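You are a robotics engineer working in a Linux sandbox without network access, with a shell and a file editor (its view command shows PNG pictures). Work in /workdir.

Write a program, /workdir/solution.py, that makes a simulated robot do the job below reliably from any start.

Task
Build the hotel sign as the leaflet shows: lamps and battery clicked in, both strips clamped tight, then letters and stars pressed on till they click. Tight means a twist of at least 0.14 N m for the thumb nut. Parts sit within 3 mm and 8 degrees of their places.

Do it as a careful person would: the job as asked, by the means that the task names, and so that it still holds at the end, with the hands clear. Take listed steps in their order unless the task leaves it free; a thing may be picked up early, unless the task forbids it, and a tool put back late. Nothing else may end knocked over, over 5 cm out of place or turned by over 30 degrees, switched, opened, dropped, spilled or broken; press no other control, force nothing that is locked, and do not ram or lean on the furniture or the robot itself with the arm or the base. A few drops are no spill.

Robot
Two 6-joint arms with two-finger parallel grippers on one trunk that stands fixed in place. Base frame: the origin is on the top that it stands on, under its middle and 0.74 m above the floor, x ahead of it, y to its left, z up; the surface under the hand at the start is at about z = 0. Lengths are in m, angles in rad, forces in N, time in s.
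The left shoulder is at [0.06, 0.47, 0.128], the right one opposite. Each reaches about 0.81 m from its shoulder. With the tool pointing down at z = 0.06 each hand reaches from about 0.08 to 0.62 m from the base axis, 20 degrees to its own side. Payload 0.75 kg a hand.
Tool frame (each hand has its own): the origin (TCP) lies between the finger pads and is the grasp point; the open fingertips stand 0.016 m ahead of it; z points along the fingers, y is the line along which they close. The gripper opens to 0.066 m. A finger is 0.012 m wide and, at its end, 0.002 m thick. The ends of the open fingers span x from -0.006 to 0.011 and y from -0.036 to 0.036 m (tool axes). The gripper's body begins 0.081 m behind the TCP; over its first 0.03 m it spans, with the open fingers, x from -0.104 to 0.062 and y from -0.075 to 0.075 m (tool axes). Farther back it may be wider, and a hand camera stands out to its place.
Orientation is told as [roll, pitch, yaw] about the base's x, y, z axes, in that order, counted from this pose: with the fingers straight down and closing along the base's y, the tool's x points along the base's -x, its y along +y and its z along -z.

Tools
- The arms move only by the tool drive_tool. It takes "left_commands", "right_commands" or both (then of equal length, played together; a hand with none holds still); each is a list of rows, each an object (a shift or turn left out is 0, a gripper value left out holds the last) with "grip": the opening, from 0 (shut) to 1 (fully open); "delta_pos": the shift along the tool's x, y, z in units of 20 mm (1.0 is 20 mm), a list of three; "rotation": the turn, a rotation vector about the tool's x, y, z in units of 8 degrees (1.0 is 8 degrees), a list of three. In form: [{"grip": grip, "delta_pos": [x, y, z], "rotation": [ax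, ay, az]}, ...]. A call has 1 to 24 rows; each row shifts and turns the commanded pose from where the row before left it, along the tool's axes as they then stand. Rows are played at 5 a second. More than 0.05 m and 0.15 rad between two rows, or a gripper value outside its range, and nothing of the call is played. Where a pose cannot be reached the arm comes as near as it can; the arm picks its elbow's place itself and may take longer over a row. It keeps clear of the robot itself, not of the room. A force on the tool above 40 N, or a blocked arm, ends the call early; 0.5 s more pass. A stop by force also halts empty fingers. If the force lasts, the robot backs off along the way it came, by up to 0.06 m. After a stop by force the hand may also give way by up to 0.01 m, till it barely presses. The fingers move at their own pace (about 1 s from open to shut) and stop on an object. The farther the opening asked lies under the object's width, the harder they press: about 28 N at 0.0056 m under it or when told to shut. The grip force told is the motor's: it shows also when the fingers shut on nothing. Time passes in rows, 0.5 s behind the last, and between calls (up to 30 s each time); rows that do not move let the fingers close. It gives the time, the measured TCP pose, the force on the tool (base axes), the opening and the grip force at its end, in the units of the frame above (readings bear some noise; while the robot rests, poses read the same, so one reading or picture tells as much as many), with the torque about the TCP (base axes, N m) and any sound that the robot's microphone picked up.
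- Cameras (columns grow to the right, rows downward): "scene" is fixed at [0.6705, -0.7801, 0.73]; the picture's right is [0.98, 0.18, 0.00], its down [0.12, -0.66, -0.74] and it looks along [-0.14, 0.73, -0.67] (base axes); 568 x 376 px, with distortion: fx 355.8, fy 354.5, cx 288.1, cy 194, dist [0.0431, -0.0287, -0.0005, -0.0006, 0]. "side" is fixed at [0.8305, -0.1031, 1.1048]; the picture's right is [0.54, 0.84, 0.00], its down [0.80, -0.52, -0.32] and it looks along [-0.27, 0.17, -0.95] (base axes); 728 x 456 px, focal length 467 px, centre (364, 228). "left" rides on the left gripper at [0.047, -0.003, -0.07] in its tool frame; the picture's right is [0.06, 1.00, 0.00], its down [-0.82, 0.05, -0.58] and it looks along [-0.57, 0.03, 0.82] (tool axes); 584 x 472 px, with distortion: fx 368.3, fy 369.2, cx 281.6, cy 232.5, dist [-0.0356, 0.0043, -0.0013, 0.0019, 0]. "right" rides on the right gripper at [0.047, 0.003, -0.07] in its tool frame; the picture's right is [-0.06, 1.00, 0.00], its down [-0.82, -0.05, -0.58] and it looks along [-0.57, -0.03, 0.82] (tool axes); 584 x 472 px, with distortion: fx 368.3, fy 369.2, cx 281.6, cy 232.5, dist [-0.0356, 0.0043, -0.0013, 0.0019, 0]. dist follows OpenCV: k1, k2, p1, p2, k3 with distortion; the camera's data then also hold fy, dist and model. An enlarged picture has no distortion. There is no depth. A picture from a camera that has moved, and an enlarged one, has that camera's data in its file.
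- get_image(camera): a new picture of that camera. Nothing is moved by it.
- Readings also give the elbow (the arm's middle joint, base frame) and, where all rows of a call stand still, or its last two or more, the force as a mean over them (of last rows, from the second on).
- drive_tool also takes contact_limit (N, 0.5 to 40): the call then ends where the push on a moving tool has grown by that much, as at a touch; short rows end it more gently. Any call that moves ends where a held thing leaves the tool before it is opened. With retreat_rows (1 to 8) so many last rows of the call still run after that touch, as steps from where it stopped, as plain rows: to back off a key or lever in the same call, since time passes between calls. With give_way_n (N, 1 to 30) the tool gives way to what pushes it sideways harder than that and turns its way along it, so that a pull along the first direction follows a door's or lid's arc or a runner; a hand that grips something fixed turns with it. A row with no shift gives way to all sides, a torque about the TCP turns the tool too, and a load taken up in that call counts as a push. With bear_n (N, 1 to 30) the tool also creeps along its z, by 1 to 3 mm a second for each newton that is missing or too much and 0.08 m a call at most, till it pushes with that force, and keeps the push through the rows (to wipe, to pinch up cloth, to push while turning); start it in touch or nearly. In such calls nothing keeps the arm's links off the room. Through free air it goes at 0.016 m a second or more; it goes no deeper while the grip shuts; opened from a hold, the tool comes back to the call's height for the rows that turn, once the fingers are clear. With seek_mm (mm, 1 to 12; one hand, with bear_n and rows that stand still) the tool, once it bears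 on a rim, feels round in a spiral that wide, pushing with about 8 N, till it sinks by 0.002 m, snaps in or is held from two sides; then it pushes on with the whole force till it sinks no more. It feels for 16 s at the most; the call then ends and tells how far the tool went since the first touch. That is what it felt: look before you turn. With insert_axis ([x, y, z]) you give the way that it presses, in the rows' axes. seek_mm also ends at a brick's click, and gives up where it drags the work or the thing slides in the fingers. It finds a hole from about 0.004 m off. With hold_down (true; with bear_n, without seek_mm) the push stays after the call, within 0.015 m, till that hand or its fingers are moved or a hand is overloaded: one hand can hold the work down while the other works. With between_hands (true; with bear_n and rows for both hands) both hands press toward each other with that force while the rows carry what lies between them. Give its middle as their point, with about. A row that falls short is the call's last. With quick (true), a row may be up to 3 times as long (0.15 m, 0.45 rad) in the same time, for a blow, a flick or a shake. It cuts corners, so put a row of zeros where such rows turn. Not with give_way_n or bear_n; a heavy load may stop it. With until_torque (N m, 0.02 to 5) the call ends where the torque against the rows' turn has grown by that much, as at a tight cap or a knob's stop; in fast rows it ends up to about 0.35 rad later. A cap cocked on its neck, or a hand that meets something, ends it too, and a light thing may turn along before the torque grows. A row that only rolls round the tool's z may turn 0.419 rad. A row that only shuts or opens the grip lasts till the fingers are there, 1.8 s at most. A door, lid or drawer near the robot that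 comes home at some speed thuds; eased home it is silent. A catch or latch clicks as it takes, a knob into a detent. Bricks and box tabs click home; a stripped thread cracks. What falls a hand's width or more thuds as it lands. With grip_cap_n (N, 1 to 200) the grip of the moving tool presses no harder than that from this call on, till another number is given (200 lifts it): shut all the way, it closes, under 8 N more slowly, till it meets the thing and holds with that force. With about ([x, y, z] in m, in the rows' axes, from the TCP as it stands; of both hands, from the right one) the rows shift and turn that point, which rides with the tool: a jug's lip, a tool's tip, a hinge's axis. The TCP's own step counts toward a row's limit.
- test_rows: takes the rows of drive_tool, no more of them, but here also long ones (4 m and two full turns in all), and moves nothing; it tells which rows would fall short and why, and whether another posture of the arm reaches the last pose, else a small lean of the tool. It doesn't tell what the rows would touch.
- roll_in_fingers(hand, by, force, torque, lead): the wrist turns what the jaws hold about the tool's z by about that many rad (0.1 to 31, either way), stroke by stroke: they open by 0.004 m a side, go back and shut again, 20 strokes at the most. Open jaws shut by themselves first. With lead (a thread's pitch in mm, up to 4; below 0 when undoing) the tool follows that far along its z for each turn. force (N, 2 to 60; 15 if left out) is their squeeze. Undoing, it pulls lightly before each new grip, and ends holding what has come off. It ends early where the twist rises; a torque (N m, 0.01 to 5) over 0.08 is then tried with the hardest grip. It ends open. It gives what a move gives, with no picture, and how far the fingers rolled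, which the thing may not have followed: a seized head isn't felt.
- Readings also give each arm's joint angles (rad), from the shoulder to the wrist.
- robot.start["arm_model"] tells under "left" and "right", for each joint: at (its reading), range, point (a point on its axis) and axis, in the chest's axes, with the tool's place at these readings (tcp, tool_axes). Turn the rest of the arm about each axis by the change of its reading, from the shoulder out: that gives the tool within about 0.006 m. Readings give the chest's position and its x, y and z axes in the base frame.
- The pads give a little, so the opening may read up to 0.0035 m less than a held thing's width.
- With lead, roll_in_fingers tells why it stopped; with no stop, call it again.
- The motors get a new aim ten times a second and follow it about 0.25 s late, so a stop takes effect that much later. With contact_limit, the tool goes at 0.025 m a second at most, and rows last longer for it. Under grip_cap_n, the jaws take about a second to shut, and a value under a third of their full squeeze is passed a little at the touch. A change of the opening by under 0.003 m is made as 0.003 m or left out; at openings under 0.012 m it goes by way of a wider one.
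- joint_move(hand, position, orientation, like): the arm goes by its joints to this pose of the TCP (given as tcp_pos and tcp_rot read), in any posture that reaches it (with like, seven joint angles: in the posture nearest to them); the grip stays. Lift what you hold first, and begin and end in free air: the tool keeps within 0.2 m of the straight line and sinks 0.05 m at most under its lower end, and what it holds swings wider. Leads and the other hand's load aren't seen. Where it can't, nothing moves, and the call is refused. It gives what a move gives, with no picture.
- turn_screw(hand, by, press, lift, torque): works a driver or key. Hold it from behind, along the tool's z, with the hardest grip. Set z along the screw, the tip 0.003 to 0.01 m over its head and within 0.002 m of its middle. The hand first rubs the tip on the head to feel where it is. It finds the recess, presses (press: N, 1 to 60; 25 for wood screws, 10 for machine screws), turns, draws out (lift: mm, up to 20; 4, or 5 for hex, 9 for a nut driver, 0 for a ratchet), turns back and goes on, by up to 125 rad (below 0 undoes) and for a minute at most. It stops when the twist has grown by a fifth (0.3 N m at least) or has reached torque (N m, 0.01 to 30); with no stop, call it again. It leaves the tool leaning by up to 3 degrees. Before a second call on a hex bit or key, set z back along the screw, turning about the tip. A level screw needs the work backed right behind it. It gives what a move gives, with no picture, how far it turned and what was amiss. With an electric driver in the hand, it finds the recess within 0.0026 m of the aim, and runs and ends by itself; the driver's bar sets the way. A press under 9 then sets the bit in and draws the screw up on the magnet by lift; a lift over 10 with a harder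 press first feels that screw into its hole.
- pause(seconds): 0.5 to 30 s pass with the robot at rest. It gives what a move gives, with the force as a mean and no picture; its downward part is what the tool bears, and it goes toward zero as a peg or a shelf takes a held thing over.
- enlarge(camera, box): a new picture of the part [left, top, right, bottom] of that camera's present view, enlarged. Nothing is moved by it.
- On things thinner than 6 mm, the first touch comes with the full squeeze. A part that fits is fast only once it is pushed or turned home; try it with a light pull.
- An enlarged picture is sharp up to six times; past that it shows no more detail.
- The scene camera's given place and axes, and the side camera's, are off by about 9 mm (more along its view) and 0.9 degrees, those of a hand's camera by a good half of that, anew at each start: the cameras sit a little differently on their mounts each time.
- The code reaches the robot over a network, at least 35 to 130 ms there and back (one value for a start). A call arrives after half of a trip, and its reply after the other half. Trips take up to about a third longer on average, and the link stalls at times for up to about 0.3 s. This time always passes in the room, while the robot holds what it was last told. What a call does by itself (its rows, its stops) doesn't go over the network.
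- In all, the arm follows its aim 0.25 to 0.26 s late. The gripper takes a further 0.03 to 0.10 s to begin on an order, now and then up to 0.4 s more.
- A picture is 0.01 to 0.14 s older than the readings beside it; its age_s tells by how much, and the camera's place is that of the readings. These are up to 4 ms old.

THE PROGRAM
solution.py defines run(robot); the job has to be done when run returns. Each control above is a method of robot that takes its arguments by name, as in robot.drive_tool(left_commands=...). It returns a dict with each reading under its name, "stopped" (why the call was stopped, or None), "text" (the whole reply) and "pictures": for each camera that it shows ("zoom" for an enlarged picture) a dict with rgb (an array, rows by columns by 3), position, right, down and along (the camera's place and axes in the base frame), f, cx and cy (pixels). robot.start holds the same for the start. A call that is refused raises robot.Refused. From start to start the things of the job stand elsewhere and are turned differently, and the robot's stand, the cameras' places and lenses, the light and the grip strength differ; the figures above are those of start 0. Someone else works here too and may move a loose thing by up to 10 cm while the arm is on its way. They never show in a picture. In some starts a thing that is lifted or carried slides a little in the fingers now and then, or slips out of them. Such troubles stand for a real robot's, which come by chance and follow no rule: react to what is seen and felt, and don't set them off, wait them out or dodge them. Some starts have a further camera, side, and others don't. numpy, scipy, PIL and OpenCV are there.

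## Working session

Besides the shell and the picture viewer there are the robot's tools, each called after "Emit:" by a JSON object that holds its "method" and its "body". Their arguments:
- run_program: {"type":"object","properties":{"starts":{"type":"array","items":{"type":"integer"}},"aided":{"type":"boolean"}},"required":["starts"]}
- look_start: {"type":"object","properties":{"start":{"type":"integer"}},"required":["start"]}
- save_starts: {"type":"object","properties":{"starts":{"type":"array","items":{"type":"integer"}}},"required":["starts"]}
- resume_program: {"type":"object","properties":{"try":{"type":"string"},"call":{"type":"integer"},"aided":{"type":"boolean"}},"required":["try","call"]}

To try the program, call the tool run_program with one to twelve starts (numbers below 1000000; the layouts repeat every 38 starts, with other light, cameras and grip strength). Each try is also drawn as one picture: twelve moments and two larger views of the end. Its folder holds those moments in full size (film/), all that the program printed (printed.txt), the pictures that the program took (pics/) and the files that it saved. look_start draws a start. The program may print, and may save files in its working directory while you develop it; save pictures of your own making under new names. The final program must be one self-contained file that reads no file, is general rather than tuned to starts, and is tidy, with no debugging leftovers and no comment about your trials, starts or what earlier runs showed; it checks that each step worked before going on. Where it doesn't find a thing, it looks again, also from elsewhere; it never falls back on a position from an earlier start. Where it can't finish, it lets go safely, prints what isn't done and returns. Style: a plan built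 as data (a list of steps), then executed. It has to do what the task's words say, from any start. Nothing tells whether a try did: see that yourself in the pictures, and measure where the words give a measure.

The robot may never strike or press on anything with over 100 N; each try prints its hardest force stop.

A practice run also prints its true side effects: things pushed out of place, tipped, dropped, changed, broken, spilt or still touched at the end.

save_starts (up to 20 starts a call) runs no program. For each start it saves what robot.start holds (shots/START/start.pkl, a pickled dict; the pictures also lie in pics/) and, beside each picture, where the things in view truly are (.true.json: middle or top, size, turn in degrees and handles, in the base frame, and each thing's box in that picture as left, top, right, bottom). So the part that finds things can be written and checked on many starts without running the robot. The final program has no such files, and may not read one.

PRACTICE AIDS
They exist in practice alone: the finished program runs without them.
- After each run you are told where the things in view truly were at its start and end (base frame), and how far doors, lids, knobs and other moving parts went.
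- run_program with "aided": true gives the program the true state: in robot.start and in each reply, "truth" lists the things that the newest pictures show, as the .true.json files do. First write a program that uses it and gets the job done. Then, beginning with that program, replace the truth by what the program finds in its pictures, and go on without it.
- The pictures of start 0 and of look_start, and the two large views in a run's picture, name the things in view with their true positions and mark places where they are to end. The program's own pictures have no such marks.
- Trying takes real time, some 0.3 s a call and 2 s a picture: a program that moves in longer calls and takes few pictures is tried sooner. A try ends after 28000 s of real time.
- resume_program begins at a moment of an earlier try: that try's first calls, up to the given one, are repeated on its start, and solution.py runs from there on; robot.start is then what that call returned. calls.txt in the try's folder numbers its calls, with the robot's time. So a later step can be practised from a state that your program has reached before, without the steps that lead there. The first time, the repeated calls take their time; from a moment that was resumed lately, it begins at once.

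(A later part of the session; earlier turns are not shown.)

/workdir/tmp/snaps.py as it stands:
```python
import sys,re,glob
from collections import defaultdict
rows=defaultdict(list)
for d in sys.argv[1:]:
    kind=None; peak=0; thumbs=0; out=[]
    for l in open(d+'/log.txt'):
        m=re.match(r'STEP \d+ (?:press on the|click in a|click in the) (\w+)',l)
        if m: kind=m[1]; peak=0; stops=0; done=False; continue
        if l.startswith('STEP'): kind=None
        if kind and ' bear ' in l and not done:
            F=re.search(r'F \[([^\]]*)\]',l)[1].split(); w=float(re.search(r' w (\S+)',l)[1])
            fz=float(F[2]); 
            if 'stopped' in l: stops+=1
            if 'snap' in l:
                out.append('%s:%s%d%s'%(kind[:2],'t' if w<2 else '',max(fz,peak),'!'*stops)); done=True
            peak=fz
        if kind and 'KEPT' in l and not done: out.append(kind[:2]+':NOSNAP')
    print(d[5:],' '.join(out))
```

Emit:
{"method": "run_program", "body": {"starts": [10,11,12,17,18,22]}}

```text
start 10: the program ran to its end; ended at 1387 s after 1061 calls; force stops 0; side effects: none; picture: runs/029_start10/film.png
truly, at the start (base frame, m): light box case middle [0.545, -0.125, 0.024], turned -37.0 degrees; letter strip middle [0.53, -0.443, 0.022], turned 180.0 degrees; star strip middle [0.53, -0.525, 0.022], turned 180.0 degrees; clamp bar middle [0.46, -0.379, 0.02], turned 90.0 degrees; clamp bar middle [0.46, -0.327, 0.02], turned 90.0 degrees; lamp module middle [0.414, 0.093, 0.013], turned 87.0 degrees; lamp module middle [0.373, 0.227, 0.011], turned 123.0 degrees; lamp module middle [0.388, 0.297, 0.013], turned -134.0 degrees; lamp module middle [0.515, 0.315, 0.013], turned -69.0 degrees; battery pack middle [0.585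, -0.355, 0.014], turned 90.0 degrees; thumb nut middle [0.65, -0.38, 0.013], turned 90.0 degrees; thumb nut middle [0.65, -0.328, 0.013], turned 90.0 degrees; h-shaped letter middle [0.567, 0.317, 0.013], turned 160.0 degrees; o-shaped letter middle [0.512, 0.109, 0.013], turned 124.0 degrees; t-shaped letter middle [0.643, 0.313, 0.013], turned 45.0 degrees; e-shaped letter middle [0.438, 0.172, 0.013], turned -6.0 degrees
truly, at the end (base frame, m): light box case middle [0.389, -0.092, 0.024], turned -81.0 degrees; letter strip middle [0.354, -0.097, 0.028], turned -81.0 degrees; star strip middle [0.424, -0.087, 0.028], turned -81.0 degrees; clamp bar middle [0.408, -0.221, 0.031], turned -82.0 degrees; clamp bar middle [0.37, 0.038, 0.031], turned 98.0 degrees; lamp module middle [0.419, -0.057, 0.013], turned 99.0 degrees; lamp module middle [0.343, -0.022, 0.013], turned -81.0 degrees; lamp module middle [0.365, -0.172, 0.013], turned 98.0 degrees; lamp module middle [0.354, -0.097, 0.013], turned -82.0 degrees; battery pack middle [0.432, -0.148, 0.014], turned 99.0 degrees; thumb nut middle [0.37, 0.038, 0.042], turned -167.0 degrees; thumb nut middle [0.408, -0.221, 0.042], turned 163.0 degrees; h-shaped letter middle [0.34, -0.006, 0.034], turned 99.0 degrees; o-shaped letter middle [0.347, -0.051, 0.034], turned 99.0 degrees; t-shaped letter middle [0.354, -0.097, 0.034], turned -81.0 degrees; e-shaped letter middle [0.361, -0.142, 0.034], turned -81.0 degrees
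DONE

start 11: the program ran to its end; ended at 1308 s after 1004 calls; force stops 0; side effects: none; picture: runs/029_start11/film.png
truly, at the start (base frame, m): light box case middle [0.529, -0.011, 0.024], turned -27.0 degrees; letter strip middle [0.53, -0.293, 0.022], turned 180.0 degrees; star strip middle [0.53, -0.375, 0.022], turned 180.0 degrees; clamp bar middle [0.46, -0.229, 0.02], turned 90.0 degrees; clamp bar middle [0.46, -0.177, 0.02], turned 90.0 degrees; lamp module middle [0.378, 0.261, 0.012], turned 179.0 degrees; lamp module middle [0.461, 0.345, 0.013], turned 90.0 degrees; lamp module middle [0.399, 0.453, 0.013], turned 59.0 degrees; lamp module middle [0.492, 0.425, 0.013], turned 90.0 degrees; battery pack middle [0.559, -0.2, 0.014], turned 2.0 degrees; thumb nut middle [0.64, -0.222, 0.013], turned -25.0 degrees; thumb nut middle [0.65, -0.178, 0.013], turned 90.0 degrees; h-shaped letter middle [0.571, 0.451, 0.013], turned 12.0 degrees; o-shaped letter middle [0.642, 0.25, 0.013], turned 16.0 degrees; t-shaped letter middle [0.648, 0.474, 0.012], turned 90.0 degrees; e-shaped letter middle [0.479, 0.273, 0.013], turned -51.0 degrees
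truly, at the end (base frame, m): light box case middle [0.43, 0.056, 0.024], turned -92.0 degrees; letter strip middle [0.395, 0.057, 0.028], turned -92.0 degrees; star strip middle [0.465, 0.054, 0.028], turned -92.0 degrees; clamp bar middle [0.426, -0.075, 0.031], turned -92.0 degrees; clamp bar middle [0.435, 0.186, 0.031], turned 88.0 degrees; lamp module middle [0.398, 0.133, 0.013], turned -92.0 degrees; lamp module middle [0.393, -0.019, 0.013], turned 88.0 degrees; lamp module middle [0.466, 0.085, 0.013], turned 88.0 degrees; lamp module middle [0.395, 0.057, 0.013], turned 88.0 degrees; battery pack middle [0.463, -0.007, 0.014], turned -92.0 degrees; thumb nut middle [0.435, 0.187, 0.042], turned -37.0 degrees; thumb nut middle [0.426, -0.075, 0.042], turned 149.0 degrees; h-shaped letter middle [0.398, 0.149, 0.034], turned -92.0 degrees; o-shaped letter middle [0.397, 0.103, 0.034], turned -92.0 degrees; t-shaped letter middle [0.395, 0.057, 0.034], turned -92.0 degrees; e-shaped letter middle [0.394, 0.011, 0.034], turned -92.0 degrees
DONE

start 12: the program ran to its end; ended at 1341 s after 1056 calls; force stops 0; side effects: none; picture: runs/029_start12/film.png
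truly, at the start (base frame, m): light box case middle [0.588, -0.076, 0.024], turned 98.0 degrees; letter strip middle [0.53, -0.393, 0.022], turned 180.0 degrees; star strip middle [0.53, -0.475, 0.022], turned 180.0 degrees; clamp bar middle [0.46, -0.329, 0.02], turned 90.0 degrees; clamp bar middle [0.46, -0.277, 0.02], turned 90.0 degrees; lamp module middle [0.439, 0.133, 0.013], turned 68.0 degrees; lamp module middle [0.45, 0.328, 0.013], turned 32.0 degrees; lamp module middle [0.343, 0.372, 0.007], turned -60.0 degrees; lamp module middle [0.514, 0.375, 0.011], turned -66.0 degrees; battery pack middle [0.585, -0.305, 0.014], turned 90.0 degrees; thumb nut middle [0.671, -0.318, 0.013], turned -134.0 degrees; thumb nut middle [0.65, -0.278, 0.013], turned 90.0 degrees; h-shaped letter middle [0.572, 0.241, 0.013], turned 89.0 degrees; o-shaped letter middle [0.646, 0.16, 0.013], turned 89.0 degrees; t-shaped letter middle [0.631, 0.321, 0.013], turned 160.0 degrees; e-shaped letter middle [0.583, 0.113, 0.013], turned 152.0 degrees
truly, at the end (base frame, m): light box case middle [0.38, -0.036, 0.024], turned 92.0 degrees; letter strip middle [0.414, -0.035, 0.028], turned 92.0 degrees; star strip middle [0.345, -0.038, 0.028], turned 92.0 degrees; clamp bar middle [0.375, 0.094, 0.031], turned 93.0 degrees; clamp bar middle [0.384, -0.167, 0.031], turned 92.0 degrees; lamp module middle [0.346, -0.068, 0.013], turned 92.0 degrees; lamp module middle [0.417, -0.111, 0.013], turned 92.0 degrees; lamp module middle [0.414, -0.035, 0.013], turned 92.0 degrees; lamp module middle [0.412, 0.041, 0.013], turned -88.0 degrees; battery pack middle [0.342, 0.024, 0.014], turned 92.0 degrees; thumb nut middle [0.384, -0.167, 0.042], turned -93.0 degrees; thumb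 nut middle [0.375, 0.095, 0.042], turned 125.0 degrees; h-shaped letter middle [0.417, -0.126, 0.034], turned 92.0 degrees; o-shaped letter middle [0.416, -0.081, 0.034], turned 92.0 degrees; t-shaped letter middle [0.414, -0.035, 0.034], turned 92.0 degrees; e-shaped letter middle [0.412, 0.011, 0.034], turned 92.0 degrees
click in a lamp: the lamp isn't where it was
DONE

start 17: the program ran to its end; ended at 1607 s after 1301 calls; force stops 0; side effects: none; picture: runs/029_start17/film.png
truly, at the start (base frame, m): light box case middle [0.509, -0.082, 0.024], turned -161.0 degrees; letter strip middle [0.53, -0.443, 0.022], turned 180.0 degrees; star strip middle [0.53, -0.525, 0.022], turned 180.0 degrees; clamp bar middle [0.425, -0.381, 0.019], turned 94.0 degrees; clamp bar middle [0.46, -0.327, 0.02], turned 90.0 degrees; lamp module middle [0.495, 0.095, 0.013], turned -157.0 degrees; lamp module middle [0.445, 0.22, 0.013], turned -109.0 degrees; lamp module middle [0.366, 0.249, 0.01], turned -151.0 degrees; lamp module middle [0.458, 0.288, 0.013], turned 29.0 degrees; battery pack middle [0.585, -0.355, 0.014], turned 90.0 degrees; thumb nut middle [0.661, -0.363, 0.013], turned -178.0 degrees; thumb nut middle [0.65, -0.328, 0.013], turned 90.0 degrees; h-shaped letter middle [0.577, 0.211, 0.013], turned -155.0 degrees; o-shaped letter middle [0.642, 0.115, 0.013], turned 90.0 degrees; t-shaped letter middle [0.66, 0.251, 0.013], turned 150.0 degrees; e-shaped letter middle [0.386, 0.154, 0.013], turned -178.0 degrees
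truly, at the end (base frame, m): light box case middle [0.406, -0.082, 0.024], turned -90.0 degrees; letter strip middle [0.371, -0.082, 0.028], turned -90.0 degrees; star strip middle [0.441, -0.081, 0.028], turned -90.0 degrees; clamp bar middle [0.407, -0.213, 0.031], turned -90.0 degrees; clamp bar middle [0.405, 0.049, 0.031], turned -90.0 degrees; lamp module middle [0.441, -0.052, 0.013], turned 90.0 degrees; lamp module middle [0.371, -0.082, 0.013], turned -90.0 degrees; lamp module middle [0.371, -0.006, 0.013], turned -89.0 degrees; lamp module middle [0.371, -0.158, 0.013], turned -90.0 degrees; battery pack middle [0.441, -0.144, 0.014], turned -90.0 degrees; thumb nut middle [0.407, -0.213, 0.042], turned 25.0 degrees; thumb nut middle [0.406, 0.049, 0.042], turned 85.0 degrees; h-shaped letter middle [0.371, 0.01, 0.034], turned -90.0 degrees; o-shaped letter middle [0.371, -0.036, 0.034], turned 90.0 degrees; t-shaped letter middle [0.371, -0.082, 0.034], turned -90.0 degrees; e-shaped letter middle [0.372, -0.128, 0.034], turned -90.0 degrees
press on the star: the star has slipped out of the fingers
DONE

start 18: the program ran to its end; ended at 1375 s after 1049 calls; force stops 0; side effects: none; picture: runs/029_start18/film.png
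truly, at the start (base frame, m): light box case middle [0.551, -0.012, 0.024], turned 159.0 degrees; letter strip middle [0.53, -0.343, 0.022], turned 180.0 degrees; star strip middle [0.53, -0.425, 0.022], turned 180.0 degrees; clamp bar middle [0.46, -0.279, 0.02], turned 90.0 degrees; clamp bar middle [0.495, -0.22, 0.019], turned 70.0 degrees; lamp module middle [0.417, 0.167, 0.012], turned -38.0 degrees; lamp module middle [0.416, 0.325, 0.013], turned 80.0 degrees; lamp module middle [0.435, 0.383, 0.013], turned -45.0 degrees; lamp module middle [0.51, 0.413, 0.013], turned -39.0 degrees; battery pack middle [0.585, -0.255, 0.014], turned 90.0 degrees; thumb nut middle [0.628, -0.271, 0.013], turned 146.0 degrees; thumb nut middle [0.676, -0.231, 0.013], turned 46.0 degrees; h-shaped letter middle [0.546, 0.304, 0.013], turned -144.0 degrees; o-shaped letter middle [0.624, 0.213, 0.013], turned -85.0 degrees; t-shaped letter middle [0.643, 0.404, 0.013], turned 153.0 degrees; e-shaped letter middle [0.567, 0.215, 0.013], turned 90.0 degrees
truly, at the end (base frame, m): light box case middle [0.433, 0.014, 0.024], turned -96.0 degrees; letter strip middle [0.397, 0.018, 0.028], turned -96.0 degrees; star strip middle [0.468, 0.01, 0.028], turned -96.0 degrees; clamp bar middle [0.446, 0.144, 0.031], turned -96.0 degrees; clamp bar middle [0.419, -0.116, 0.031], turned -96.0 degrees; lamp module middle [0.39, -0.058, 0.013], turned 84.0 degrees; lamp module middle [0.47, 0.04, 0.013], turned -96.0 degrees; lamp module middle [0.406, 0.093, 0.013], turned -96.0 degrees; lamp module middle [0.398, 0.018, 0.013], turned -96.0 degrees; battery pack middle [0.461, -0.051, 0.014], turned 84.0 degrees; thumb nut middle [0.446, 0.144, 0.042], turned -18.0 degrees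; thumb nut middle [0.419, -0.116, 0.042], turned 154.0 degrees; h-shaped letter middle [0.407, 0.109, 0.034], turned 84.0 degrees; o-shaped letter middle [0.402, 0.063, 0.034], turned -97.0 degrees; t-shaped letter middle [0.397, 0.018, 0.034], turned -96.0 degrees; e-shaped letter middle [0.392, -0.028, 0.034], turned -96.0 degrees
lay on a clamp bar: the bar lies badly in the fingers
DONE

start 22: the program ran to its end; ended at 1514 s after 1215 calls; force stops 0; side effects: none; picture: runs/029_start22/film.png
truly, at the start (base frame, m): light box case middle [0.524, -0.137, 0.024], turned 163.0 degrees; letter strip middle [0.53, -0.443, 0.022], turned 180.0 degrees; star strip middle [0.53, -0.525, 0.022], turned 180.0 degrees; clamp bar middle [0.46, -0.379, 0.02], turned 90.0 degrees; clamp bar middle [0.46, -0.327, 0.02], turned 90.0 degrees; lamp module middle [0.43, 0.073, 0.013], turned 16.0 degrees; lamp module middle [0.462, 0.308, 0.013], turned 142.0 degrees; lamp module middle [0.4, 0.311, 0.013], turned -45.0 degrees; lamp module middle [0.44, 0.251, 0.013], turned -50.0 degrees; battery pack middle [0.56, -0.367, 0.014], turned -104.0 degrees; thumb nut middle [0.626, -0.388, 0.013], turned -67.0 degrees; thumb nut middle [0.645, -0.336, 0.013], turned 50.0 degrees; h-shaped letter middle [0.567, 0.195, 0.013], turned 90.0 degrees; o-shaped letter middle [0.687, 0.106, 0.012], turned -46.0 degrees; t-shaped letter middle [0.653, 0.301, 0.013], turned -56.0 degrees; e-shaped letter middle [0.574, 0.076, 0.013], turned -61.0 degrees
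truly, at the end (base frame, m): light box case middle [0.47, -0.174, 0.024], turned 140.0 degrees; letter strip middle [0.492, -0.147, 0.028], turned 140.0 degrees; star strip middle [0.447, -0.2, 0.028], turned 140.0 degrees; clamp bar middle [0.369, -0.091, 0.031], turned 141.0 degrees; clamp bar middle [0.571, -0.257, 0.031], turned -40.0 degrees; lamp module middle [0.471, -0.22, 0.013], turned 140.0 degrees; lamp module middle [0.434, -0.099, 0.013], turned 140.0 degrees; lamp module middle [0.551, -0.195, 0.013], turned 141.0 degrees; lamp module middle [0.492, -0.147, 0.013], turned -40.0 degrees; battery pack middle [0.4, -0.161, 0.014], turned 140.0 degrees; thumb nut middle [0.369, -0.09, 0.042], turned -16.0 degrees; thumb nut middle [0.571, -0.257, 0.042], turned -19.0 degrees; h-shaped letter middle [0.563, -0.205, 0.034], turned -40.0 degrees; o-shaped letter middle [0.527, -0.176, 0.034], turned 140.0 degrees; t-shaped letter middle [0.492, -0.147, 0.034], turned 140.0 degrees; e-shaped letter middle [0.456, -0.117, 0.034], turned 140.0 degrees
put on a thumb nut: the fingers met something on their way down
press on the O: the O lies badly in the fingers
press on the O: the O lies badly in the fingers
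press on the O: the O lies badly in the fingers
DONE
```

```bash
cd /workdir && export PYTHONPATH=$PYTHONPATH:. && for r in runs/029_*; do echo == $r; awk '/^STEP/{on=/thumb nut/} on' $r/log.txt | grep -A7 -B1 "SCRUB" | grep -v "^--" | awk '/sight/{match($0,/rel \[[^]]*\]/); printf "%s ", substr($0,RSTART+4,22)} /SCRUB/{printf "\n   SCRUB "} / rub /{printf "rub "} /glide/{printf "glide "}'; echo; done; python3 tmp/snaps.py runs/029_*/ | cut -c1-260
```

```text
== runs/029_start10
[-1.1 -3.5 10.8 -0.9 - 
   SCRUB rub rub rub rub [ 1.5 -3.4 10.6 -0.4 - [ 1.6 -3.4 10.6 -0.4 - [-0.3  3.3 11.   1.4   
   SCRUB rub rub rub rub [ 4.   3.3 10.8  1.    [ 4.   3.3 10.9  1.    [ 0.7  1.4 11.4  3.2   
   SCRUB rub rub rub rub [ 3.9  2.6 11.5  3.5   [ 3.9  2.6 11.5  3.5   
== runs/029_start11
[-0.9 -1.4 11.4 -0.1   
   SCRUB rub [-0.1 -1.4  4.5 -0.2   glide [ 0.3 -1.3  4.8 -0.6 - glide 
== runs/029_start12
[-0.7 -1.8  9.7  1.8   
   SCRUB rub rub rub rub [ 3.8 -0.3  9.9  2.5   [ 3.7 -0.2  9.9  2.6   [ 0.1 -2.2 13.6 -1.2 - 
   SCRUB rub rub rub rub [ 0.9 -0.9 13.8 -0.7 - [ 0.9 -0.9 13.6 -0.9 - [ 1.  -0.4 13.5 -0.6 - 
   SCRUB rub rub rub rub [ 1.8 -0.1 13.7 -0.6 - [ 1.8 -0.  13.2 -0.7 - [-0.4 -0.5 13.2  0.1 - 
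   SCRUB rub [-0.4 -1.2  7.4  0.1   glide [-0.3 -1.1  7.1  0.4 - glide 
== runs/029_start17
[ 1.3  1.2 12.1  0.5 - 
   SCRUB rub rub rub [ 0.6 -1.   8.5 -0.7 - [ 0.6 -1.   8.4 -0.9 - [ 0.7 -1.1 15.7 -0.1 - [-1.3  1.9 12.1  0.  - 
   SCRUB rub rub rub rub [ 0.4 -1.1  8.2 -1.4 - [ 0.4 -1.2  8.1 -1.3 - [-0.4  0.5 12.1 -0.6 - 
   SCRUB rub rub rub [ 0.5 -1.4  8.7 -1.5 - [ 0.6 -1.4  8.7 -1.5 - [-0.1 -0.5 18.8 -0.5 - [-0.9  2.4 11.9 -0.4 - 
   SCRUB rub rub rub [ 0.8 -1.   8.5 -1.9 - [ 0.8 -1.1  8.6 -2.  - [ 1.6 -1.  18.9 -1.4 - 
== runs/029_start18
[ 1.9  0.4  9.9  0.2 - 
   SCRUB rub rub rub rub [ 2.3 -1.8 10.1  0.  - [ 2.4 -1.6 10.1 -0.  - 
== runs/029_start22
[1.  1.7 9.8 0.7 0.3 0 
   SCRUB rub rub rub rub [ 2.8  2.4 10.2  0.5 - [ 2.7  2.5 10.6  0.9 - [ 0.8  0.2 10.4  1.2   
   SCRUB rub rub rub rub [ 1.6  1.6 10.5  1.1   [ 1.5  1.6 10.7  1.1   [-1.1 -1.5 10.1 -0.3   
   SCRUB rub [-0.1 -0.3  3.9  0.2   glide [-0.1 -0.3  3.8  0.2 - glide 
029_start10/ la:16 la:19 la:25 la:14 ba:27 H:28 O:19 T:t22 E:23 L:28 st:15 st:17 st:20
029_start11/ la:18 la:27 la:16 la:15 ba:22 H:26 O:29 T:20 E:32 L:28 st:8 st:20 st:28
029_start12/ la:16 la:24 la:15 la:17 ba:22 H:17 O:24 T:18 E:19 L:23 st:9 st:t11 st:11
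029_start17/ la:15 la:14 la:28 la:21 ba:23 H:21 O:23 T:26 E:21 L:23 st:31 st:13 st:24
029_start18/ la:12 la:27 la:22 la:15 ba:30 H:25 O:17 T:19 E:17 L:22 st:11 st:9 st:12
029_start22/ la:18 la:19 la:19 la:17 ba:20 H:19 O:20 T:18 E:20 L:30 st:8 st:12 st:17
```

```bash
cd /workdir && for r in runs/029_*; do echo == $r; grep "^STEP" $r/log.txt | awk '{for(i=1;i<=NF;i++) if($i=="call") c=$(i+1); if(NR>1) printf "%s:%d ", k, c-p; p=c; k=$2}'; echo; grep -n "TROUBLE\|REFUSED" $r/log.txt | cut -c1-200; done
```

```text
== runs/029_start10
0:44 1:36 2:26 3:30 4:49 5:27 6:0 7:28 8:33 9:33 10:56 11:31 12:52 13:80 14:52 15:69 16:0 17:33 18:39 19:106 20:41 21:62 22:44 23:33 24:56 
== runs/029_start11
0:43 1:40 2:29 3:30 4:29 5:27 6:0 7:29 8:32 9:103 10:55 11:32 12:52 13:74 14:33 15:76 16:0 17:28 18:46 19:69 20:29 21:52 22:25 23:35 24:34 
== runs/029_start12
0:46 1:40 2:56 3:38 4:26 5:27 6:0 7:51 8:34 9:35 10:27 11:47 12:49 13:80 14:63 15:72 16:0 17:63 18:76 19:47 20:30 21:25 22:28 23:43 24:52 
83:!!! TROUBLE in see_thing the lamp isn't where it was v027
== runs/029_start17
0:48 1:57 2:91 3:52 4:50 5:40 6:0 7:40 8:29 9:57 10:123 11:29 12:37 13:79 14:98 15:60 16:0 17:30 18:66 19:59 20:38 21:48 22:32 23:74 24:63 
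1216:!!! TROUBLE in see_load the star has slipped out of the fingers v419
== runs/029_start18
0:43 1:34 2:31 3:29 4:28 5:46 6:64 7:32 8:52 9:33 10:43 11:51 12:48 13:77 14:54 15:70 16:17 17:30 18:28 19:45 20:46 21:36 22:50 23:35 24:26 
454:!!! TROUBLE in fetch the bar lies badly in the fingers v145
== runs/029_start22
0:50 1:50 2:51 3:47 4:46 5:48 6:0 7:39 8:25 9:28 10:31 11:36 12:81 13:69 14:28 15:68 16:0 17:69 18:129 19:87 20:44 21:52 22:43 23:48 24:45 
500:!!! TROUBLE in pick the fingers met something on their way down v154
814:!!! TROUBLE in fetch the O lies badly in the fingers v253
843:!!! TROUBLE in fetch the O lies badly in the fingers v260
874:!!! TROUBLE in fetch the O lies badly in the fingers v267
```

```bash
cd /workdir && for r in 10 12 17 22; do echo == $r; awk '/^STEP/{on=/thumb nut/} on' runs/029_start$r/log.txt | grep -A6 -B2 "SCRUB" | sed 's/Mz.*//; s/ case .*//' | cut -c1-170 | head -30; done
```

```text
== 10
     r sink #416 t 451.3 tip [384.7  43.   50.9] dq [ 0 18 -2  9 -8 -5] lag [ 0  8 -7 -2  2  4] F [ -8.  -12.2   9. ] 
  sight 0.90 rel [-1.1 -3.5 10.8 -0.9 -0.6  0.3] K [-2.3 -0.2 18.6]
  SCRUB [ 0.2 -0.7]
     r rub #418 t 454.0 tip [385.1  45.   52.1] dq [ 3  3 -8 -5  1  3] lag [-3  4  1 -2  6  1] F [1.  1.1 6.9] 
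     r rub #419 t 456.1 tip [385.4  44.8  52.4] dq [ 0  0 -2 -4  2  4] lag [-3  7  3  2 11 -3] F [-1.  -0.8  7.2] 
     r rub #420 t 458.3 tip [384.   44.2  51.5] dq [ 0  2 -2  0  9  2] lag [-3  5  5  2 10 -5] F [-0.5 -0.6  9.2] 
     r rub #421 t 460.4 tip [382.8  44.1  51.7] dq [-2  2 -3  9 10 -7] lag [-1  5  8 -7  7  2] F [0.3 1.8 8.7] 
  sight 0.90 rel [ 1.5 -3.4 10.6 -0.4 -1.2  0.9] K [-2.3 -0.2 18.7]
  sight 0.90 rel [ 1.6 -3.4 10.6 -0.4 -1.2  0.9] K [-2.3 -0.2 18.7]
--
     r sink #544 t 682.4 tip [ 415.9 -218.2   49.7] dq [ 0 12  0  2  4  4] lag [ 2 15  2 -5  0  1] F [-3.2 -2.8 11.9] 
  sight 0.80 rel [-0.3  3.3 11.   1.4  0.8 -0.9] K [ 0.7 -0.2 18.4]
  SCRUB [-0.1 -0.7]
     r rub #546 t 685.0 tip [ 419.4 -212.4   49. ] dq [  9   0   0   3 -30   2] lag [-7  4  2 -5  4 -1] F [-0.9  1.7  7.9] 
     r rub #547 t 687.1 tip [ 418.3 -213.6   49.8] dq [-2  0 -2  0 11  1] lag [-5  4  4 -5  0 -2] F [-2.2  1.1  6.6] 
     r rub #548 t 689.3 tip [ 417.2 -213.1   49.9] dq [ 2  0  0  0  3 -3] lag [-7  4  4 -5  4  1] F [0.6 3.  6.6] 
     r rub #549 t 691.5 tip [ 415.2 -213.9   49.5] dq [ 2  2 -2 -5 11  0] lag [-9  2  6  0  1  1] F [-0.9  1.9  6.3] 
  sight 0.74 rel [ 4.   3.3 10.8  1.   0.6 -0.3] K [ 1.  -0.2 18.3]
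  sight 0.77 rel [ 4.   3.3 10.9  1.   0.5 -0.3] K [ 1.  -0.1 18.2]
--
     r sink #558 t 697.9 tip [ 417.9 -217.1   49.3] dq [ 0 14  0  4  2  0] lag [ 0 15  0 -2 -5  1] F [-1.7 -2.  12.2] 
  sight 0.77 rel [ 0.7  1.4 11.4  3.2  0.1 -0.9] K [ 1.6 -0.6 17.8]
  SCRUB [-0.1  0.7]
     r rub #560 t 700.5 tip [ 419.  -213.4   49.6] dq [ 7  1 -4  0 -9  4] lag [-7  3  4 -4 -1 -3] F [-3.6 -0.2  5.1] 
     r rub #561 t 702.6 tip [ 417.7 -214.1   49.2] dq [-2  4 -3  3 11 -5] lag [-5  0  7 -7 -5  2] F [-1.2  1.7  6.6] 
     r rub #562 t 704.8 tip [ 417.3 -214.4   48.9] dq [ 2  0  0 -5  1  5] lag [-7  4  7 -2  1 -3] F [0.2 0.5 8.1] 
     r rub #563 t 707.2 tip [ 416.8 -214.6   49.3] dq [-2  0  0  4  4  0] lag [-5  4  7 -6  4 -3] F [4.5 3.1 9.7] 
  sight 0.79 rel [ 3.9  2.6 11.5  3.5  0.1 -0.5] K [ 1.7 -0.5 17.7]
  sight 0.78 rel [ 3.9  2.6 11.5  3.5  0.1 -0.6] K [ 1.7 -0.5 17.7]
== 12
     r sink #453 t 469.0 tip [ 382.7 -173.2   50.4] dq [ 0 21  0 -2  0  5] lag [ 0 14 -9  0 -1  0] F [-4.5 -2.6 10. ] 
  sight 0.80 rel [-0.7 -1.8  9.7  1.8  1.1 -1. ] K [ 0.8 -0.4 21. ]
  SCRUB [0.7 0.1]
     r rub #455 t 471.6 tip [ 383.  -169.5   50.6] dq [ 2  7 -7 14  0 -1] lag [-2  0 -2 -2 -2  1] F [-3.5 -0.4  4. ] 
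     r rub #456 t 473.8 tip [ 383.6 -169.    51.1] dq [ 0  1 -3  0  1  1] lag [-2  6  1 -2  4  0] F [-1.2  0.6  7.5] 
     r rub #457 t 475.9 tip [ 382.5 -167.4   51.1] dq [ 5  2 -4 -3  4  2] lag [-7  5  5  1  8 -2] F [2.6 3.4 9.2] 
     r rub #458 t 478.1 tip [ 382.3 -168.8   50.7] dq [-4  2 -2  1  9 -3] lag [-3  5  7  0  6  1] F [-0.1  1.   8.7] 
  sight 0.83 rel [ 3.8 -0.3  9.9  2.5  0.2 -0.8] K [ 1.2 -0.5 20.8]
  sight 0.81 rel [ 3.7 -0.2  9.9  2.6  0.3 -1. ] K [ 1.1 -0.6 20.8]
--
     r sink #578 t 703.9 tip [385.4  91.   54.4] dq [-2  3  0  9 -5 -5] lag [ 2 14 -3 -5  0  4] F [-3.7 -7.3 10.3] 
  sight 0.80 rel [ 0.1 -2.2 13.6 -1.2 -1.7  0.7] K [-1.6 -0.6 18.9]
  SCRUB [-0.7 -0.2]
     r rub #580 t 706.6 tip [384.8  91.6  53.9] dq [ 2  2 -3 -5  2 12] lag [ 0  4  0  7  1 -8] F [-5.2 -7.9  6.1] 
     r rub #581 t 708.8 tip [383.8  92.7  54.1] dq [ 2  2 -4  0  2 -9] lag [-2  4  4  7  6  1] F [-3.  -4.   7.1] 
     r rub #582 t 711.0 tip [383.6  92.3  54.6] dq [-2  0 -2  5  7  0] lag [0 6 6 2 6 1] F [-1.5 -2.4  7.1] 
     r rub #583 t 713.2 tip [383.   92.   54.4] dq [ 0  1 -3 -2  7  2] lag [ 0  5  9  4  6 -1] F [0.2 0.5 7.9] 
  sight 0.90 rel [ 0.9 -0.9 13.8 -0.7 -1.6  1. ] K [-1.6 -0.5 18.9]
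  sight 0.85 rel [ 0.9 -0.9 13.6 -0.9 -1.8  1. ] K [-1.5 -0.4 18.9]
--
     r sink #592 t 719.6 tip [382.9  92.   54.1] dq [ 0  2  0  9 -7  0] lag [ 0 13  0 -6  0  0] F [-6.1 -8.8 11.2] 
  sight 0.84 rel [ 1.  -0.4 13.5 -0.6 -1.9  1.2] K [-1.6 -0.5 18.9]
  SCRUB [ 0.4 -0.5]
     r rub #594 t 722.5 tip [384.   94.6  56.3] dq [ 4  1 -6 -9 -9  3] lag [-4  5  6  4  3 -3] F [0.8 1.8 8. ] 
     r rub #595 t 724.7 tip [384.5  93.9  55.3] dq [-2  2 -1  2  3 -3] lag [-2  4  7  2  7  0] F [0.  0.8 7.1] 
     r rub #596 t 726.9 tip [384.4  93.6  55.4] dq [ 0  0 -2 -4  4  3] lag [-2  6  9  6 10 -3] F [-1.7 -2.   8.9] 
     r rub #597 t 729.1 tip [383.9  92.8  55.2] dq [-2  0  0  5  7 -3] lag [ 0  6  9  1 10  0] F [1.7 3.7 7.8] 
  sight 0.84 rel [ 1.8 -0.1 13.7 -0.6 -1.7  1.5] K [-1.6 -0.5 18.9]
  sight 0.84 rel [ 1.8 -0.  13.2 -0.7 -1.6  1.3] K [-1.6 -0.5 18.9]
--
== 17
     r sink #754 t 876.6 tip [ 412.1 -211.1   50.6] dq [ 0 12  0  0  0  0] lag [-1 16 -5  0  1  3] F [-2.6 -2.5 13.1] 
  sight 0.72 rel [ 1.3  1.2 12.1  0.5 -0.3  0.1] K [ 0.6  0.1 18. ]
  SCRUB [0.6 0.4]
     r rub #756 t 879.4 tip [ 412.8 -209.4   50.7] dq [ 2  0 -2  0 -4  3] lag [-3  2 -3  5 -2  0] F [-2.4 -3.1  6.8] 
     r rub #757 t 881.6 tip [ 413.2 -212.7   50.3] dq [-5  2  0 -3  7 -2] lag [ 2  0 -3  8 -2  2] F [-2.1 -2.   5.8] 
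     r rub #758 t 883.8 tip [ 409.9 -210.    46.5] dq [7 9 0 5 2 2] lag [-5 -7 -3  3  3  0] F [3.3 3.9 3.5] 
  sight 0.65 rel [ 0.6 -1.   8.5 -0.7 -0.9  0. ] K [ 0.8  0.1 17.8]
  sight 0.67 rel [ 0.6 -1.   8.4 -0.9 -1.1 -0. ] K [ 0.9  0.1 17.8]
     r sink #761 t 886.1 tip [ 410.2 -210.3   53.4] dq [ -2 -21   9   2  -5   0] lag [ -3 -40 -12   1   8   0] F [10.6  7.2  0.1] 
--
     r sink #765 t 889.3 tip [ 413.3 -208.1   50.2] dq [ 0 12 -5  0 -3  0] lag [ 0 13 -3  0 -4  0] F [-8.3 -5.8 12.4] 
  sight 0.73 rel [-1.3  1.9 12.1  0.  -0.6 -0. ] K [ 0.9  0.  17.7]
  SCRUB [-0.7 -0.1]
     r rub #767 t 892.1 tip [ 413.2 -207.6   49.1] dq [ 2  4 -3 -2  2  0] lag [-2 -2  0  5  0  0] F [2.9 2.2 9.3] 
     r rub #768 t 894.3 tip [ 412.9 -207.3   50.1] dq [ 2 -2  0 -2  1  2] lag [-4  4  0  7  6 -2] F [1.5 0.9 6.4] 
     r rub #769 t 896.5 tip [ 410.9 -208.8   49.4] dq [ 0  3  0  0 11 -2] lag [-4 -1  0  7  2  0] F [-0.2  1.3  5.1] 
     r rub #770 t 898.8 tip [ 410.  -209.5   45.6] dq [0 9 0 0 2 0] lag [-4 -7  0  7  8  0] F [-0.3  0.5  0.9] 
  sight 0.63 rel [ 0.4 -1.1  8.2 -1.4 -1.8  0. ] K [ 1.   0.  17.6]
  sight 0.62 rel [ 0.4 -1.2  8.1 -1.3 -1.7  0. ] K [ 1.  -0.  17.5]
--
     r sink #777 t 904.3 tip [ 411.7 -208.7   49.8] dq [ 0  6 -1  0  0  0] lag [ 0 15  0  4 -3  0] F [-5.  -3.4 11.8] 
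  sight 0.65 rel [-0.4  0.5 12.1 -0.6 -1.3  0.1] K [ 0.9 -0.  17.5]
  SCRUB [0.6 0.4]
     r rub #779 t 907.0 tip [ 411.8 -208.9   49.8] dq [  5   0   0 -11   0   2] lag [-5  2  0  7 -5 -2] F [ 1.2  0.9 10.4] 
     r rub #780 t 909.2 tip [ 411.7 -208.9   50.6] dq [ 0  1 -4  0  6  0] lag [-5  1  4  7 -3 -2] F [0.8 2.1 7.4] 
     r rub #781 t 911.4 tip [ 409.2 -209.7   46. ] dq [2 9 4 0 3 0] lag [-7 -7  0  7  1 -2] F [-1.4 -1.4  0. ] 
  sight 0.61 rel [ 0.5 -1.4  8.7 -1.5 -2.6  0.5] K [ 1.  -0.  17.5]
  sight 0.63 rel [ 0.6 -1.4  8.7 -1.5 -2.7  0.4] K [ 1.  -0.1 17.5]
     r sink #784 t 913.7 tip [ 411.  -209.5   56.6] dq [ -4 -24   1   4   0  -2] lag [ -3 -37  -1   3   1   0] F [ 7.8  5.9 -1.9] 
--
== 22
     r sink #489 t 506.5 tip [ 577.1 -250.    49.7] dq [ 0 14  0  1  0  0] lag [ 0  9 -7  3  1 -3] F [-8.5 -4.9  6.3] 
  sight 0.82 rel [1.  1.7 9.8 0.7 0.3 0. ] K [ 0.5 -0.8 19.4]
  SCRUB [0.5 0.5]
     r rub #491 t 509.1 tip [ 579.9 -250.9   49.4] dq [  0   4  -2 -15  -7   0] lag [ 0  0 -5 17  5 -3] F [-6.6 -4.5  8.8] 
     r rub #492 t 511.2 tip [ 580.3 -250.7   50.5] dq [ 1  1 -5 -2  5 -1] lag [-1  3  0 19  7 -2] F [-3.2 -2.2  9.2] 
     r rub #493 t 513.4 tip [ 579.2 -250.8   50.2] dq [ 0  2 -5  5 11 -5] lag [-1  2  5 14  4  3] F [-3.  -2.4 10. ] 
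     r rub #494 t 515.5 tip [ 578.5 -250.9   49.5] dq [ 2  0  3 -5  0  5] lag [-3  4  2 19 11 -2] F [ 3.   1.8 12.6] 
  sight 0.76 rel [ 2.8  2.4 10.2  0.5 -1.   0.4] K [ 1.1 -1.  19. ]
  sight 0.79 rel [ 2.7  2.5 10.6  0.9 -1.   0.4] K [ 1.3 -1.  18.7]
--
     r sink #511 t 527.4 tip [ 575.5 -251.6   49.4] dq [ 0 14 -1 -4 -1 -3] lag [ 0  9 -8  1  2 -3] F [-9.2 -4.2  8.8] 
  sight 0.77 rel [ 0.8  0.2 10.4  1.2  0.4  0.4] K [ 1.4 -1.1 18.6]
  SCRUB [-0.6 -0.3]
     r rub #513 t 530.0 tip [ 577.2 -250.9   48.5] dq [ 2  4 -2 -9 -6  2] lag [-2  0 -6 16  2 -5] F [ 0.   2.  13.5] 
     r rub #514 t 532.2 tip [ 578.  -251.    49.4] dq [ 0  0 -2 -3  0 -2] lag [-2  4 -4 19 10 -3] F [-1.6 -1.5  8.5] 
     r rub #515 t 534.5 tip [ 577.4 -251.1   48.9] dq [ 2  2 -2 -4  6  3] lag [-4  2 -2 23 11 -6] F [-1.6 -1.3 11.5] 
     r rub #516 t 536.9 tip [ 576.6 -250.4   48.5] dq [0 0 0 6 1 2] lag [-4  4 -2 17 17 -8] F [-1.1 -0.4 10.6] 
  sight 0.77 rel [ 1.6  1.6 10.5  1.1  0.1  0.4] K [ 1.5 -1.1 18.5]
  sight 0.76 rel [ 1.5  1.6 10.7  1.1  0.2  0.4] K [ 1.5 -1.1 18.4]
--
     r sink #620 t 737.7 tip [372.3 -82.4  47.7] dq [ 0 12  0  0 -2  1] lag [ 0 14 -3 -2 -1  4] F [-5.4 -5.8  9. ] 
  sight 0.74 rel [-1.1 -1.5 10.1 -0.3  0.4  0.1] K [ 2.8 -0.1 18. ]
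  SCRUB [ 0.7 -0.1]
     r rub #622 t 740.3 tip [371.9 -81.3  41.7] dq [  0  11   3   6 -11   2] lag [ 0 -4 -6  5  0  2] F [-5.1 -5.3  3.3] 
  sight 0.69 rel [-0.1 -0.3  3.9  0.2  0.3 -0.1] K [ 2.7 -0.1 18.1]
     r glide #624 t 741.5 tip [371.7 -81.4  41.6] dq [ 0 -4  7  1 -8  0] lag [  0 -47   7   3 -13  -7] F [ 8.6  9.8 -0.9] 
  sight 0.69 rel [-0.1 -0.3  3.8  0.2 -0.5 -0.2] K [ 2.7 -0.1 18.2]
     r grip #626 t 743.0 tip [371.9 -81.4  41.5] dq [  0  -5   9   0 -12  -7] lag [  0 -42  -2   3  -1   0] F [ 8.6  9.5 -0.5] 
     r glide #627 t 744.0 tip [371.1 -83.   76.3] dq [  0 -45 -47  -8  90  14] lag [ -3 -41 -17   1   5   2] F [ 0.4 -0.5 -5.1] 
```

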